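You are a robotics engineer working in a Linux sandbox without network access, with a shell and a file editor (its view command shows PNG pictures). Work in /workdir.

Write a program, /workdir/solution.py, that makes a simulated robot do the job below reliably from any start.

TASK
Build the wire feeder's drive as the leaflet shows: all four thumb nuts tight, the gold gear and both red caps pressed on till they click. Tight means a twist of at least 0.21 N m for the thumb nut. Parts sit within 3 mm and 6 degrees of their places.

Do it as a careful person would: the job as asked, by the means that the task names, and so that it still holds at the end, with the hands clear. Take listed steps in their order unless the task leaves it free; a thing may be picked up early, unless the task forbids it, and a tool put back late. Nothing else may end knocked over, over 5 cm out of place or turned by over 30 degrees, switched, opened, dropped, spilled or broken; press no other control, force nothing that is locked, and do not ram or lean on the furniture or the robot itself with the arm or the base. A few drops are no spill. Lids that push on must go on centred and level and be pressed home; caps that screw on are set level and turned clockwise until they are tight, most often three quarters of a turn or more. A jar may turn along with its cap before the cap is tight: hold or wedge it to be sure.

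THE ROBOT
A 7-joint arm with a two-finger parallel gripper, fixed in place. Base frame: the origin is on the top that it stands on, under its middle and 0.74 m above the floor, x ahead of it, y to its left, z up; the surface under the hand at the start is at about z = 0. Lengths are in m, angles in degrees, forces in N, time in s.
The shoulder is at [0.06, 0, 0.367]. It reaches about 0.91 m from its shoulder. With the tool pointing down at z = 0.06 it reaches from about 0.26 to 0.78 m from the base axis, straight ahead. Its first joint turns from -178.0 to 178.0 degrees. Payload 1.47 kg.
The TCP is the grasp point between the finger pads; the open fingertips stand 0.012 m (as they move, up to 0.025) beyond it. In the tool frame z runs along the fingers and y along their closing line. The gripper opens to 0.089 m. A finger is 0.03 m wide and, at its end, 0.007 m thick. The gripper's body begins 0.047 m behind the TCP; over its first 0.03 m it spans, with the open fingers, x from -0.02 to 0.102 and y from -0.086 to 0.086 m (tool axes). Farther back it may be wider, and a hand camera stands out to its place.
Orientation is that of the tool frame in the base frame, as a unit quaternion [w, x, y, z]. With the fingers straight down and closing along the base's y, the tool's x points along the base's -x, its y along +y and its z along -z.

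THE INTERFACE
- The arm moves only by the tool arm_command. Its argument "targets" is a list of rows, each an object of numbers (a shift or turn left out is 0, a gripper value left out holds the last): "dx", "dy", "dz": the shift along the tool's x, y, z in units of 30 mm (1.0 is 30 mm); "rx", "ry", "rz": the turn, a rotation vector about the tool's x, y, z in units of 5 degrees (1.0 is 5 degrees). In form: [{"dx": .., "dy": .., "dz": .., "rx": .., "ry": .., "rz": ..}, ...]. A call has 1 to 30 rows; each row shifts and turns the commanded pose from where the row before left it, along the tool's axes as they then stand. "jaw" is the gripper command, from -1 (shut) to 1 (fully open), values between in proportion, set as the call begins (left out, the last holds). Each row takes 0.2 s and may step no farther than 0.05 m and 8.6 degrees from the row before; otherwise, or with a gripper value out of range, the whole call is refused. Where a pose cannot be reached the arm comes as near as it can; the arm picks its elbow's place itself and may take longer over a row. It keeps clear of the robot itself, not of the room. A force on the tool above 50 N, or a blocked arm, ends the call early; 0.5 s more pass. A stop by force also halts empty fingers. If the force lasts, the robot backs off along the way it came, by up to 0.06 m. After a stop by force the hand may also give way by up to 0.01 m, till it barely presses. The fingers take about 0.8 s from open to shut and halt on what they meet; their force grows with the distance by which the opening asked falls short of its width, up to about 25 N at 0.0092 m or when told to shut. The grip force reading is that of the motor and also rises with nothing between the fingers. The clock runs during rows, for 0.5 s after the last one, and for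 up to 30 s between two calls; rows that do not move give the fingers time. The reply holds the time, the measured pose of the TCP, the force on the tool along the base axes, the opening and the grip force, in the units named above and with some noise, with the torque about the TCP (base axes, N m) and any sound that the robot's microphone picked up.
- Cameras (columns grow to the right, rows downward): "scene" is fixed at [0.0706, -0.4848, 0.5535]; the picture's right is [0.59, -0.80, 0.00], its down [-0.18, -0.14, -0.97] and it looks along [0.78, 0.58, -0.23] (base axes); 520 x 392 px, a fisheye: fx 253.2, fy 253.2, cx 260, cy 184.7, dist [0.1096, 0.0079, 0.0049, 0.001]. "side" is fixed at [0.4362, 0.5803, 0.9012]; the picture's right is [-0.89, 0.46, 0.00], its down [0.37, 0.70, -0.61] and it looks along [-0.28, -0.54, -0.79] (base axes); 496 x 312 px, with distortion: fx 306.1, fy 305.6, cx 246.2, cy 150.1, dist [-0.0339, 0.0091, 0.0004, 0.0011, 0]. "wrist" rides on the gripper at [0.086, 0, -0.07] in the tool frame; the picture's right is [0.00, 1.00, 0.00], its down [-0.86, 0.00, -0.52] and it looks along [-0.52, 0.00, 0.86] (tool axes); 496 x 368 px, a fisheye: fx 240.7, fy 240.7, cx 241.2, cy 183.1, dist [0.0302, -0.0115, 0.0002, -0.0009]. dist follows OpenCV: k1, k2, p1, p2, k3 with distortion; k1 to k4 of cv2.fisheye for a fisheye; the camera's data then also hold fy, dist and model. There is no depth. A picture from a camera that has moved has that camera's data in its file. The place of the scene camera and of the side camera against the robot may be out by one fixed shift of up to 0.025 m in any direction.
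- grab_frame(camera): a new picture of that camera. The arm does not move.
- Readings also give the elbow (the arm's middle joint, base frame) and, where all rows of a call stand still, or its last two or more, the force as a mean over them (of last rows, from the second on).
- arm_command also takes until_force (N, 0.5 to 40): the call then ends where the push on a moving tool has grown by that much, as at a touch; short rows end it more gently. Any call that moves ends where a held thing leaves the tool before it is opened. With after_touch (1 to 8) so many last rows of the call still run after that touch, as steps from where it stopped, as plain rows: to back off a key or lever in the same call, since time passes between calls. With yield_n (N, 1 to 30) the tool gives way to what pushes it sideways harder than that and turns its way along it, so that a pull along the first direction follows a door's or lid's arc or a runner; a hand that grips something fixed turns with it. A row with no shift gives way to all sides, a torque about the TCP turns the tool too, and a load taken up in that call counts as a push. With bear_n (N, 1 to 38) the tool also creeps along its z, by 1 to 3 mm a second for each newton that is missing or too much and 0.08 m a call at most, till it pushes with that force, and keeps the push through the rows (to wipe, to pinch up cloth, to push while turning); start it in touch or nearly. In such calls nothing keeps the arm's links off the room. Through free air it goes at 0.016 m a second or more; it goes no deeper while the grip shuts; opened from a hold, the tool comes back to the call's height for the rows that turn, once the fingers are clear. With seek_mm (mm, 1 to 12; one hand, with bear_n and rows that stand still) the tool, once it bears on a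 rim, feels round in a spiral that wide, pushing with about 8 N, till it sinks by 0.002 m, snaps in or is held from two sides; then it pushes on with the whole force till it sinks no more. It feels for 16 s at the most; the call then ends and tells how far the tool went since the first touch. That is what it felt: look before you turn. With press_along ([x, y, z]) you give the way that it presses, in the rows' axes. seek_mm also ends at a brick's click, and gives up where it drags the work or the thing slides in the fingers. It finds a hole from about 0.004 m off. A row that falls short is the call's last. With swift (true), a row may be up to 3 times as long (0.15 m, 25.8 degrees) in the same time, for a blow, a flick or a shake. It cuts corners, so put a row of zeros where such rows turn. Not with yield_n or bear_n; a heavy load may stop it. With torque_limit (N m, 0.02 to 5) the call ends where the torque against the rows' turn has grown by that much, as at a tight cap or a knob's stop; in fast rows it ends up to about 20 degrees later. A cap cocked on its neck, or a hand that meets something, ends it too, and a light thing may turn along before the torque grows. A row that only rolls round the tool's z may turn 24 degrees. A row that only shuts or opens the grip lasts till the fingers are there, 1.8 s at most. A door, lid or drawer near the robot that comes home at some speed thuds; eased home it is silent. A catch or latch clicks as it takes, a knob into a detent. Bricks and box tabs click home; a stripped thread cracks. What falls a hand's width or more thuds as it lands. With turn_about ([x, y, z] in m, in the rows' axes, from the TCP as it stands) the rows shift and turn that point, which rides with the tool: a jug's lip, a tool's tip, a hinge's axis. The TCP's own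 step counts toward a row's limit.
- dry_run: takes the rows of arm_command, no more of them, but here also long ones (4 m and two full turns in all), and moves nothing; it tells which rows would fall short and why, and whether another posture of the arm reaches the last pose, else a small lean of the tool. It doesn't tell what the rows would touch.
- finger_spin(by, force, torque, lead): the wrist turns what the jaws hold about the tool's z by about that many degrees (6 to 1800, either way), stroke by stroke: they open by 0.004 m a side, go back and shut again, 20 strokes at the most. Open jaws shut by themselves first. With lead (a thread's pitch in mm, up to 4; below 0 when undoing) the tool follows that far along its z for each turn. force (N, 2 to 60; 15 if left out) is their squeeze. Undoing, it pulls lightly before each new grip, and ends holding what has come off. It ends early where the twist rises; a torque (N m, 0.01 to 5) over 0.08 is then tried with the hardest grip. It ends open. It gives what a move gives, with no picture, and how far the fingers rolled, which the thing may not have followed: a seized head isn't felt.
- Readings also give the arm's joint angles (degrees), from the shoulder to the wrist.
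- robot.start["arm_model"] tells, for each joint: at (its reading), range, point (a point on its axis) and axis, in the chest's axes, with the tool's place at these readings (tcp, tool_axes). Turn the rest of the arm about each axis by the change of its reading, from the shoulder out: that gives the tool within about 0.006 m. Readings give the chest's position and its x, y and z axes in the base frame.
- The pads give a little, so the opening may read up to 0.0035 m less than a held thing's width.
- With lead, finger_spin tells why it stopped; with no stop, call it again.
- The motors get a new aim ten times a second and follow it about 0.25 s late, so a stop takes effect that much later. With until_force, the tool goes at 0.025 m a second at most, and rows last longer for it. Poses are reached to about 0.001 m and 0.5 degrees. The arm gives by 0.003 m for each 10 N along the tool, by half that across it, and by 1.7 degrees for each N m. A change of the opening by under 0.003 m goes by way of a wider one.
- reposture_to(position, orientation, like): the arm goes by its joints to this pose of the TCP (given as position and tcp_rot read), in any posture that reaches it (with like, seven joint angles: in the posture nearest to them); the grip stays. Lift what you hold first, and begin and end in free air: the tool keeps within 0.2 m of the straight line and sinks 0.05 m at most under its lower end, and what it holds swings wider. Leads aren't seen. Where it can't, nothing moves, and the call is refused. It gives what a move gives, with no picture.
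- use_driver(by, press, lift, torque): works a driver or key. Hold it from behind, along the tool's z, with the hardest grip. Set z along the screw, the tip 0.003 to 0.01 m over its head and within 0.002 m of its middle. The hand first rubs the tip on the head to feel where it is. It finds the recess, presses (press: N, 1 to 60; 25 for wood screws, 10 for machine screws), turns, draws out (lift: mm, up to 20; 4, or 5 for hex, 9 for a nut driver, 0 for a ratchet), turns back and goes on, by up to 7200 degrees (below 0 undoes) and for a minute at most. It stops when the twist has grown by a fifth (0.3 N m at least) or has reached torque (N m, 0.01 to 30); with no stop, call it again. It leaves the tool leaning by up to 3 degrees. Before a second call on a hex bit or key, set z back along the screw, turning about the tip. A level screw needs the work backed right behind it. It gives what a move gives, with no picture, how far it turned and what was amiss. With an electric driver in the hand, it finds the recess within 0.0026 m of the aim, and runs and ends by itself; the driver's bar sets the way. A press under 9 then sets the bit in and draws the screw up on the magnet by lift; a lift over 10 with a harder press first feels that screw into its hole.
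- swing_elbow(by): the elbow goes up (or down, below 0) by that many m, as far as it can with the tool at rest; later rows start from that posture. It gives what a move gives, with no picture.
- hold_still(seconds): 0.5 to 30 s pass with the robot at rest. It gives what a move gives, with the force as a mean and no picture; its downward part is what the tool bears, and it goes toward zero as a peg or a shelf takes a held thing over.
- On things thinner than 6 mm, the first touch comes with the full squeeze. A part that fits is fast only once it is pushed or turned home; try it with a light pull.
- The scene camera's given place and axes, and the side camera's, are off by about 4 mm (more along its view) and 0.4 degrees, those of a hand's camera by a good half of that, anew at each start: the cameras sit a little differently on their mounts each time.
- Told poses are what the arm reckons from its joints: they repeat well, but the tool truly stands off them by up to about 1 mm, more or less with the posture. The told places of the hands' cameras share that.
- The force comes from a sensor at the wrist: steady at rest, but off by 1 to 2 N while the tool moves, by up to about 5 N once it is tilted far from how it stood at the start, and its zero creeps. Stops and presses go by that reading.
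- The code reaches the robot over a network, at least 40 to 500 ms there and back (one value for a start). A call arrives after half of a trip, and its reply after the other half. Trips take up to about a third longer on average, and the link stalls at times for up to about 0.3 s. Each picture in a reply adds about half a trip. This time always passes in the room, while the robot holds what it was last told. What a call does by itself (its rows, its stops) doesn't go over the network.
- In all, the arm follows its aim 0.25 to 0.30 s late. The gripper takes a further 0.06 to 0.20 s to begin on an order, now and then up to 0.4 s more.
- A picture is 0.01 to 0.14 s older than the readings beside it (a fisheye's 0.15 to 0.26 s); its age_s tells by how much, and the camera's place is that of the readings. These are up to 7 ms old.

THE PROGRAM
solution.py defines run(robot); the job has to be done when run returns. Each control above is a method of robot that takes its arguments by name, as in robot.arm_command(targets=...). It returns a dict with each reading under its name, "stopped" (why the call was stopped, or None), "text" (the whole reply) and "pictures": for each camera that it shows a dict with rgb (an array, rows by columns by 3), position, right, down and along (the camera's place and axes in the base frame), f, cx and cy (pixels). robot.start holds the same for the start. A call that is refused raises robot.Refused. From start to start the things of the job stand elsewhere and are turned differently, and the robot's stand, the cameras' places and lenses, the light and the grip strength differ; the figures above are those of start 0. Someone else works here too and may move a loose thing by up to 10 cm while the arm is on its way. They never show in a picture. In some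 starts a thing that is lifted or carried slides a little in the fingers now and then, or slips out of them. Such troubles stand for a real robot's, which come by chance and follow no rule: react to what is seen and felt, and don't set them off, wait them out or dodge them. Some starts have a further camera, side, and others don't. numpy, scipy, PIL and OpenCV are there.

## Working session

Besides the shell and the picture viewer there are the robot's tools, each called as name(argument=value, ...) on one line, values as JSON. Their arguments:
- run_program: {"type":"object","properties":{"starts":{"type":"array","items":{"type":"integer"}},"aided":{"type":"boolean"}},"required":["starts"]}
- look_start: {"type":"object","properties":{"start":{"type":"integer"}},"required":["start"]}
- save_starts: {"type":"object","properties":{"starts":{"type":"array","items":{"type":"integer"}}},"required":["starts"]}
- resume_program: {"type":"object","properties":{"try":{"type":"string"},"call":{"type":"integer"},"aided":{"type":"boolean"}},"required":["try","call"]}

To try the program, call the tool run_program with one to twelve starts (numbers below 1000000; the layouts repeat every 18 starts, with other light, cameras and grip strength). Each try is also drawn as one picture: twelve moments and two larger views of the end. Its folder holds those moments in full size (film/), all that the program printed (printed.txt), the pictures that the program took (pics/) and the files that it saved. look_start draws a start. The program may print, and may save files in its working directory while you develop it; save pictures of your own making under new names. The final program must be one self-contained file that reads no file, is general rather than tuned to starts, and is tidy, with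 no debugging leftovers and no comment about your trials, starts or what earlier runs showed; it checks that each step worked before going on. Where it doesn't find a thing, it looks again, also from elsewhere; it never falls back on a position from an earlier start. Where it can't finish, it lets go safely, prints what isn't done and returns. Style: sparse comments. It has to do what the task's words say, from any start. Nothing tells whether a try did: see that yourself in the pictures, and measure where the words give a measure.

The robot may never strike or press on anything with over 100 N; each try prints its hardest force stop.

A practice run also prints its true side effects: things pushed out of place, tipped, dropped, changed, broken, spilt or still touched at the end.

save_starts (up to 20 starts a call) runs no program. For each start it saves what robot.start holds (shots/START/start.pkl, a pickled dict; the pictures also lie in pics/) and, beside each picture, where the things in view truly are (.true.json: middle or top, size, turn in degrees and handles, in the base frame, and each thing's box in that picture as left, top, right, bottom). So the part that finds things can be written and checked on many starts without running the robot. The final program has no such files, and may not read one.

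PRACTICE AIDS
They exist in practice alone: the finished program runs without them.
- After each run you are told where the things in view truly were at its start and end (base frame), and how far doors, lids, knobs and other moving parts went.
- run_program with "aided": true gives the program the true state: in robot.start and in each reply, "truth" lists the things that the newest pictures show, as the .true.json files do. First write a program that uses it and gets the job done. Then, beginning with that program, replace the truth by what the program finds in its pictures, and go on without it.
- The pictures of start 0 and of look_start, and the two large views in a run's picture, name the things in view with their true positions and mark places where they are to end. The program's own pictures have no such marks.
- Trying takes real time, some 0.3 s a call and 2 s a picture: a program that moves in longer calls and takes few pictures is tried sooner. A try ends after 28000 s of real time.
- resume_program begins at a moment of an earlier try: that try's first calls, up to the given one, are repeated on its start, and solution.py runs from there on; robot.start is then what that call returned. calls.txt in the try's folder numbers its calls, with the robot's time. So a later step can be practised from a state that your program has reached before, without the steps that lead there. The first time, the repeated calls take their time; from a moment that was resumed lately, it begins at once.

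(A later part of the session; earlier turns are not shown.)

View /tmp/a.png

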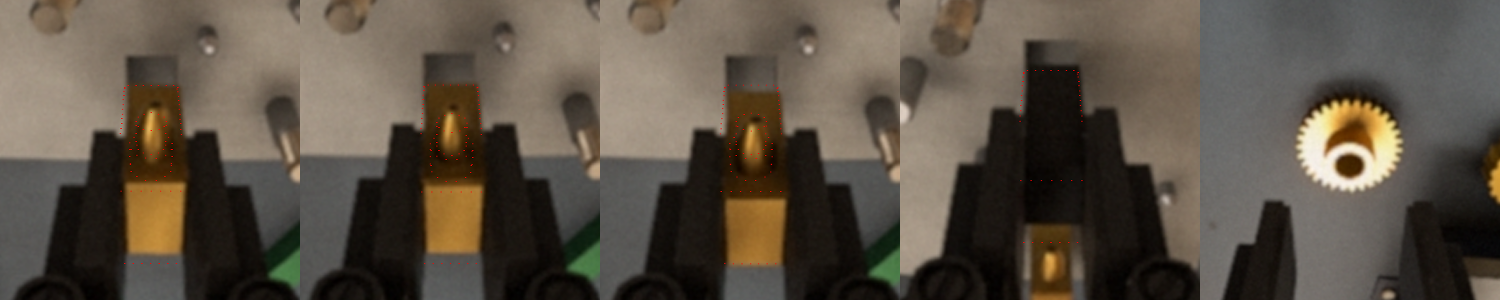

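```bash
cd /workdir && wc -l src/*.py && cat src/i_job.py
```

```text
  196 src/a_geometry.py
  102 src/b_parts.py
  148 src/c_body.py
  161 src/d_view.py
   94 src/e_scene.py
  191 src/f_find.py
  218 src/g_arm.py
   91 src/h_grip.py
  430 src/i_job.py
 1631 total


# ---------------------------------------------------------------- the job

HOVER, SEATED, PINS = 14, 3.5, 11
THREAD, PITCH, TIGHT, TIGHTENING = 7.5, 1.25, 0.23, 0.29
LOOKALIKES = ("black", "steel", "white")


class Job:
    def __init__(self, robot):
        self.arm, self.troubles = Arm(robot), (Trouble, robot.Refused)
        self.bench, self.loose, self.built, self.doubts = None, [], [], []
        self.fallen, self.leads, self.misses, self.fumbles = set(), [], [], []

    # ---- looking

    def survey(self, distance):
        arm = self.arm
        arm.move(raised(arm.aim, 410), OPEN)
        bearing = azimuth(arm.pose[:3, 3])
        arm.swing(track([bearing, -5, 0, 115, 0, 70, 0], [polar(bearing, distance, 410)])[-1])
        views = []
        for index, bearing in enumerate(np.linspace(88, -88, 9) * (1 if bearing > 0 else -1)):
            arm.go(polar(bearing, distance, 410, tilt=0 if index % 2 else -28))
            views.append(arm.look())
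        bench = Bench(views)
        if bench.plate_support < 0.3:
            raise Trouble("the drive's plate wasn't found")
        arm.obstacles = STAND + bench.tall
        arm.ground = box(-999, 999, -999, 999, -99, 40) + box(-115, 115, -82, 126, -99, 45).at(bench.plate)
        self.calibrate(bench, views)
        self.bench = bench
        self.loose = find_parts([self.sight(view) for view in views], bench, SHOULDER, 900)

    def calibrate(self, bench, views):
        """Fits the camera's mount and the plate together, from pictures with the hand turned."""
        def model(x, view):
            return inv(view.told @ shift(*x[:3]) @ turn(*x[3:6])) @ bench.plate @ shift(*x[6:8]) @ turn(z=x[8])

        middle, close = bench.plate[:3, 3], []
        for twist in (0, 100, -100):
            pose = polar(azimuth(middle), max(radius(middle), NEAR), 135, twist)
            if self.arm.route([pose], OPEN):
                self.arm.go(pose)
                close.append(self.arm.look())
        x, support = fit(views + close, PLATE, model, (3, 3, 3, 0.3, 0.3, 0.3, 9, 9, 3), (12, 8, 5, 3, 2, 2), STAND)
        if support < 0.5:
            raise Trouble("the pictures of the plate don't agree")
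        bench.plate = bench.plate @ shift(*x[6:8]) @ turn(z=x[8])
        self.arm.mount = shift(*x[:3]) @ turn(*x[3:6])
        for view in views:
            view.mount = self.arm.mount

    @property
    def standing(self):
        return self.bench.fixed + union(thing.shape for thing in self.built)

    def sight(self, view):
        return Sight(view, self.bench.tint, self.standing.grown(2))

    def look(self, centre, reach):
        """Takes a picture and renews what is known of the loose parts near the centre."""
        sight = self.sight(self.arm.look())
        found = find_parts([sight], self.bench, centre, reach, self.fallen, self.loose)
        self.loose = found + [thing for thing in self.loose
                              if (norm(thing.middle[:2] - centre[:2]) > reach - 25 or sight.seen(thing.rim) < 0.9)
                              and all(norm(thing.middle - other.middle) > 22 for other in found)]
        return found

    def look_from(self, poses, point):
        """Looks at a point from the first of the poses that the hand can get to."""
        for pose in poses:
            if room([pose], OPEN, self.arm.obstacles + self.arm.ground) > 12 and self.arm.reaches(pose):
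                if self.arm.route([pose], OPEN):
                    self.arm.go(pose, OPEN)
                    return self.look(point, 190)
        return []

    def look_over(self, point, axis=np.zeros(3)):
        """Looks at a point from above, and as squarely to the axis as can be."""
        distance = radius(point)
        reach, tilt = np.clip(distance + 10, NEAR, 600), -30 * ramp(distance, 480, 700)
        poses = [polar(azimuth(point), reach, height, twist, tilt=tilt)
                 for height in (190, 280, 370) for twist in (0, -70, 70)]
        poses.sort(key=lambda pose: pose[2, 3] + max(40, abs((apply(pose, CAMERA) - point) @ axis)))
        return self.look_from(poses, point)

    def tell_top(self, guide):
        """Makes out which end of the toppled middle guide is its top."""
        point = guide.middle
        self.look_from([tool_pose(point + (0, 0, height), heading(guide.pose) + yaw, 15) @ shift(25)
                        for height in (75, 120) for yaw in (0, 180, 35, -35, 145, -145)], point)
        views = [self.arm.look() for _ in range(8)]
        for thing in self.loose:
            if thing.kind is MIDDLE and norm(thing.middle - point) < 20:
                thing.lead = 0.1
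                if hole_height(views, thing.pose) < MIDDLE.middle[2]:
                    thing.pose = thing.pose @ shift(*2 * MIDDLE.middle) @ DOWN

    def search(self, kind):
        """The loose parts of a kind, likeliest first; where none is known, it looks for one."""
        def doubt(thing):
            return (max(0, SURE - thing.score) + norm(thing.middle - self.bench.plate[:3, 3]) / 1e4
                    + 0.1 * sum(norm(thing.middle - miss) < 15 for miss in self.misses))

        def known(limit):
            return sorted((thing for thing in self.loose if thing.kind is kind and doubt(thing) < limit), key=doubt)

        while self.leads:
            self.look_over(self.leads.pop())
        colours = LOOKALIKES if kind.colour in LOOKALIKES else (kind.colour,)
        points = [thing.middle for thing in sorted(self.loose, key=lambda thing: thing.score)
                  if thing.kind.colour in colours]
        rings = [polar(bearing * way, distance, 0)[:3, 3]
                 for distance, way in ((280, 1), (480, -1), (700, 1)) for bearing in range(-110, 111, 22)]
        for point in points + [point for point in rings if self.bench.margin([point])[0] > 0]:
            if known(0.26):
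                break
            self.fallen.add(kind)
            self.look_over(point)
        else:
            self.misses = []
        if not known(9):
            raise Trouble(f"no {kind.name} was found")
        return known(9)

    # ---- picking up and setting down

    def effort(self, tool):
        return (abs(wrap(unpolar(tool)[3] - 40 * self.arm.side)) / 100
                + 6 * sum(close_to(tool, fumble, 12, 12) for fumble in self.fumbles))

    def seats(self, goal):
        """For each way of holding the part, the grip that has the most room on the plate."""
        kind, seats = goal.kind, []
        around = self.standing.near(goal.middle, 80)
        for held in holds(kind):
            options = []
            for pose in spun(goal):
                tool, gap = pose @ inv(held), kind.width + RELEASE
                if room([tool, shift(z=80) @ tool], gap, self.arm.obstacles) > 10:
                    cost = self.effort(tool) - 5 * min(room([tool], gap, around), 2)
                    options.append(Grip(tool, held, kind.width, cost, pose))
            seats += islice((grip for grip in sorted(options) if self.arm.reaches(grip.tool)
                             and self.arm.route([grip.before, grip.tool], kind.width)), 1)
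        return seats

    def surroundings(self, thing):
        others = self.standing + union(other.shape for other in self.loose if other is not thing)
        return (others.near(thing.middle, 150) + self.arm.obstacles.grown(6)).near(thing.middle, 300)

    def best_grip(self, thing, seats):
        arm, others = self.arm, self.surroundings(thing)
        for grips in (fitting_grips(thing, seats), regrips(thing)):
            queue, routes = sorted(replace(grip, cost=grip.cost + self.effort(grip.tool)) for grip in grips), 0
            while queue and routes < 8:
                grip = heappop(queue)
                if grip.opening:
                    if room(line(grip.before, grip.tool, 5), grip.opening, thing.shape) > 0.5:
                        routes += 1
                        if arm.route([grip.before, grip.tool], grip.opening):
                            return grip
                elif (free := room([grip.tool], grip.width + NARROW, others)) > 1 and arm.reaches(grip.tool):
                    way = [grip.tool @ shift(z=-APPROACH / 2)] + [shift(z=z) @ grip.before for z in (0, 30, 60)]
                    if (free := min(free, room(way, grip.width + NARROW, others), WIDE - NARROW)) > 1:
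                        heappush(queue, replace(grip, cost=grip.cost + 8 / free - 1, opening=grip.width + NARROW + free))
        return None

    def drag(self, thing):
        """Slides a part toward the open, with the shut fingers on top of it."""
        arm, others, rim = self.arm, self.surroundings(thing), thing.rim

        def freedom(way):
            clear = [others.distance(rim + share * way).min() for share in np.linspace(0, 1, 7)]
            return 5 * min(clear[1:] + [clear[0] + 1]) + min(clear[-1], self.bench.margin([thing.middle + way])[0] - 40)

        way = max((apply(turn(z=angle), (50, 0, 0)) for angle in range(0, 360, 15)), key=freedom)
        sky, below = thing.middle + (0, 0, 999), Grid(thing.middle - (0, 0, 30), 30, 6).points.reshape(-1, 3)
        depths = thing.shape.depths(sky, below).min(0)
        tops = (sky + (below - sky) * depths[:, None])[depths < 1] + (0, 0, 2)
        tools = [(norm(top[:2] - thing.middle[:2]) + abs(tilt), tool_pose(top, yaw, tilt) @ shift(-0.75 * tilt, 0, -tip(0)))
                 for top, yaw, tilt in product(tops, range(0, 360, 30), (0, -20, 20))]
        for _, tool in sorted(tools, key=lambda option: option[0] + 5 * self.effort(option[1])):
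            poses = [shift(z=APPROACH) @ tool, tool, shift(*way / 2) @ tool, shift(*way) @ tool]
            if (room([tool], 0, thing.shape) > 0.5 and room(poses, 0, others) > 3 and arm.reaches(tool)
                    and arm.route(poses, 0)):
                arm.go(poses[0], 0, then=poses[1:])
                arm.feel(shift(z=-6) @ tool, 3)
                arm.follow([arm.aim] * 4 + line(arm.aim, shift(*way) @ arm.aim, 3), bear_n=4)
                self.leads, self.fallen = [thing.middle + way], self.fallen | {thing.kind}
                arm.move(shift(z=APPROACH) @ arm.aim)
                return

    def approach(self, kind, seats):
        """Brings the open hand before a part of the kind; returns the part, as seen from there, and its grip."""
        arm = self.arm
        thing = self.search(kind)[0]
        if kind.shape is GUIDE and thing.lead < 0.08:
            self.look_over(thing.middle, thing.pose[:3, 0])
        if kind is MIDDLE and lean(thing.pose) > 10:
            self.tell_top(thing)
        things = self.search(kind)
        thing, grip = next(((thing, grip) for thing in things if (grip := self.best_grip(thing, seats))),
                           (things[0], None))
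        self.leads = [thing.middle]
        for looks in range(3):
            if not grip:
                self.drag(self.search(kind)[0])
                raise Trouble(f"the {kind.name} can't be gripped where it lies")
            if close_to(arm.aim, grip.before, 15, 15) and track(arm.joints, [grip.before, grip.tool]):
                arm.move(grip.before, grip.opening)
            else:
                arm.go(grip.before, grip.opening, then=[grip.tool])
            eye = apply(arm.pose, CAMERA)
            hidden = (gripper(arm.gap).at(arm.pose) + self.standing).grown(3).hides(eye, thing.rim).mean()
            if looks and norm(thing.middle - self.leads[0]) < 7 or eye[2] < 110 or hidden > 0.4:
                return thing, grip
            self.leads = [thing.middle]
            thing = next((other for other in self.look(thing.middle, 100)
                          if other.kind is kind and norm(other.middle - thing.middle) < 30), None)
            if not thing:
                break
            grip = self.best_grip(thing, seats)
        self.misses += self.leads
        raise Trouble(f"the {kind.name} isn't where it was")

    def take(self, kind, grip):
        """Moves in and shuts the fingers; backs out if they don't find the part's width."""
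        arm = self.arm
        arm.feel(grip.tool)
        if close_to(arm.pose, grip.tool, 3, 3):
            arm.grip(0)
            if abs(arm.gap - grip.width) < (5 if grip.seat is None else 2.5):
                across, _, along = (inv(arm.pose) @ grip.tool)[:3, 3]
                arm.load, arm.width = Thing(kind, shift(across, 0, along) @ grip.held), grip.width
                return True
            arm.grip(max(arm.gap + NARROW, grip.opening))
        self.fumbles.append(grip.tool)
        arm.move(arm.pose @ shift(z=-APPROACH))
        return False

    def fetch(self, kind, seats):
        thing, grip = self.approach(kind, seats)
        if not self.take(kind, grip):
            thing.lead = -0.08
            self.misses.append(thing.middle)
            raise Trouble(f"the fingers didn't get the {kind.name}")
        self.loose.remove(thing)
        self.leads = []
        return grip

    def clear_seat(self, kind, seat):
        """Feels for a part that fell onto its own seat, and lifts it off."""
        grip = replace(seat, opening=seat.width + RELEASE)
        self.arm.go(grip.before, grip.opening, then=[grip.tool])
        return self.take(kind, grip) and not self.arm.feel(shift(z=kind.travel + HOVER) @ grip.tool, 15)

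    def set_down(self):
        """Stands the held part on a free piece of the bench, or lays it there with its top toward the robot."""
        arm, load, spots = self.arm, self.arm.load, self.bench.spots
        others = self.standing.grown(8) + union(thing.shape for thing in self.loose)
        free = np.minimum(others.distance(spots + (0, 0, 10)), self.bench.margin(spots) - 50)
        costs = (norm(spots - arm.pose[:3, 3]) + 20 * np.maximum(0, 75 - free)
                 + 20 * np.maximum(0, np.abs(norm(spots[:, :2] - SHOULDER[:2]) - 480) - 110))
        _, tilt = landing(load.kind, load.pose)
        points = np.vstack([hand_points(round(arm.gap)), load.corners])
        twists = sorted(range(-150, 181, 30),
                        key=lambda twist: abs(twist) + 200 * (tool_pose((0, 0, 0), twist, tilt) @ load.pose)[0, 2])
        for spot, twist in product(spots[np.argsort(costs)[:200:5]], twists):
            tool = tool_pose(spot, azimuth(spot) + twist, tilt) @ shift(*-load.middle)
            tool = shift(z=-apply(tool, points)[:, 2].min()) @ tool
            way = [shift(z=25) @ tool, tool, tool @ shift(z=-APPROACH)]
            if room(way, arm.width + RELEASE, others) > 8 and arm.reaches(tool) and arm.route(way, arm.gap):
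                arm.go(way[0], then=way[1:])
                arm.feel(shift(z=-8) @ tool, 4)
                self.fallen.add(load.kind)
                self.leads.append(spot)
                self.let_go(APPROACH)
                return
        raise Trouble("there is no room on the bench")

    def let_go(self, retreat):
        arm = self.arm
        arm.load = None
        arm.grip(arm.width + RELEASE)
        arm.follow(line(arm.aim, arm.aim @ shift(z=-retreat)))

    # ---- fitting

    def line_up(self, seat):
        """Holds the part over its seat, looks, and returns the tool's pose that would seat it."""
        arm, load, plate = self.arm, self.arm.load, self.bench.plate
        goal = seat @ inv(load.pose)
        arm.go(shift(z=load.kind.travel + HOVER) @ goal, then=[goal])
        view = arm.look()
        across, along = find_load(Sight(view, self.bench.tint, Shape()), load)
        load.pose = shift(across, 0, along) @ load.pose
        if abs(along) > 3 or abs(across) > 3:
            raise Trouble(f"the {load.kind.name} slid in the fingers")
        screen = union(thing.shape for thing in self.built) + load.shape.at(view.tool)
        x, support = fit([view], PLATE, lambda x, _: inv(view.pose) @ shift(*x[:3]) @ plate @ turn(z=x[3]),
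                         (2, 2, 2, 0.5), (5, 3, 2), screen.grown(1) + STAND)
        if support > 0.5:
            seat = shift(*x[:3]) @ plate @ turn(z=x[3]) @ inv(plate) @ seat
        return seat @ inv(load.pose)

    def lower(self, goal):
        """Lowers the part till it touches; tells how far over its seat that is."""
        arm = self.arm
        over = shift(z=arm.load.kind.travel + HOVER - 4) @ goal
        arm.follow([over] + line(over, shift(z=-5) @ goal, 10), until_force=5)
        return self.height(goal)

    def height(self, goal):
        return self.arm.pose[2, 3] - goal[2, 3]

    def insert(self, goal):
        arm, kind = self.arm, self.arm.load.kind
        self.lower(goal)
        for width in (3, 2, 4):
            if self.height(goal) < SEATED:
                break
            if kind is ARM and self.height(goal) < PINS + 2:
                arm.follow([arm.aim @ turn(z=4 * np.sin(i * np.pi / 8)) for i in range(17)], bear_n=6)
            else:
                arm.press(10, seek_mm=width if self.height(goal) > kind.travel - 5 else 2)
            if self.height(goal) > SEATED:
                arm.follow([shift(z=2) @ arm.pose] + line(arm.pose, shift(z=-5 - self.height(goal)) @ arm.pose, 10),
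                           until_force=5)
        return abs(self.height(goal)) < SEATED

    def snap(self, goal):
        arm, kind = self.arm, self.arm.load.kind
        arm.clicked = False
        if self.lower(goal) > kind.travel - 5:
            arm.press(10, seek_mm=3)
        for force in (12, 18, 24):
            if not arm.clicked and self.height(goal) < kind.travel - 2:
                arm.press(force, 6)
        return arm.clicked

    def screw(self, goal):
        arm, width = self.arm, NUT.width
        back = arm.roll_room(-1)
        arm.roll(back, 0)
        goal = goal @ arm.load.pose @ turn(z=-back) @ inv(arm.load.pose)
        if self.lower(goal) > THREAD + SEATED:
            arm.press(8, seek_mm=3)
        if abs(self.height(goal) - THREAD) > SEATED:
            return False
        arm.roll(arm.roll_room(1), 0, sink=1, torque_limit=0.12)
        arm.load, height = None, self.height(goal)
        for _ in range(40):
            arm.roll(arm.roll_room(-1), width + RELEASE, sink=self.height(goal) - max(height, 0) - 4)
            angle, before = arm.roll_room(1), self.height(goal)
            arm.roll(angle, width - 6, sink=PITCH * angle / 360, torque_limit=0.1)
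            height += self.height(goal) - before
            if arm.gap < width - 4:
                self.miss(NUT)
                raise Trouble("the thumb nut came off its stud")
            if arm.stopped and self.tighten():
                return height < SEATED
        return False

    def tighten(self):
        arm = self.arm
        arm.roll(max(arm.roll_room(-1), -90), NUT.width + RELEASE)
        slack = arm.twist
        arm.grip(0)
        arm.roll(min(arm.roll_room(1), 100), 0, step=4, torque_limit=TIGHTENING)
        return bool(arm.stopped) or abs(arm.twist - slack) > TIGHT

    def install(self, goal):
        arm, kind = self.arm, goal.kind
        seats = self.seats(goal)
        if not seats:
            raise Trouble(f"the {kind.name}'s place is out of reach")
        grip = self.fetch(kind, seats)
        if grip.seat is None:
            arm.move(shift(z=10) @ grip.before)
            self.set_down()
            return False
        if not {NUT: self.screw, DRIVE_GEAR: self.snap, CAP: self.snap}.get(kind, self.insert)(self.line_up(grip.seat)):
            if arm.load and not arm.feel(shift(z=kind.travel + HOVER) @ arm.aim, 15):
                self.fumbles.append(grip.seat @ inv(grip.held))
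                raise Trouble(f"the {kind.name} didn't go home")
            self.doubts.append(kind)
        self.built.append(goal)
        self.let_go(APPROACH)
        return True

    def miss(self, kind):
        self.arm.load = None
        self.fallen.add(kind)
        self.leads.append(self.arm.pose[:3, 3])

    def recover(self):
        """Frees the hand after a step that went wrong."""
        arm = self.arm
        if arm.load and arm.gap > arm.width - 5:
            try:
                self.set_down()
            except self.troubles as trouble:
                print(f"Setting it down failed: {trouble}.")
        if arm.load and arm.gap < arm.width - 5:
            self.miss(arm.load.kind)

    def persist(self, task, tries):
        for attempt in range(tries):
            try:
                if not self.arm.load and task(attempt):
                    return True
            except self.troubles as trouble:
                print(f"Trying again: {trouble}.")
            self.recover()
        return False

    def build(self):
        if self.persist(lambda attempt: self.survey(400 + 40 * attempt) or True, 3):
            for kind, place in STEPS:
                if not self.persist(lambda _: self.install(Thing(kind, self.bench.plate @ place)), 10):
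                    break
        self.persist(lambda _: self.arm.move(raised(self.arm.aim, 200)) or True, 2)
        undone = self.doubts + [kind for kind, _ in STEPS[len(self.built):]]
        print(f"Not home: {', '.join(kind.name for kind in undone)}." if undone else "The drive is built.")


def run(robot):
    Job(robot).build()
```

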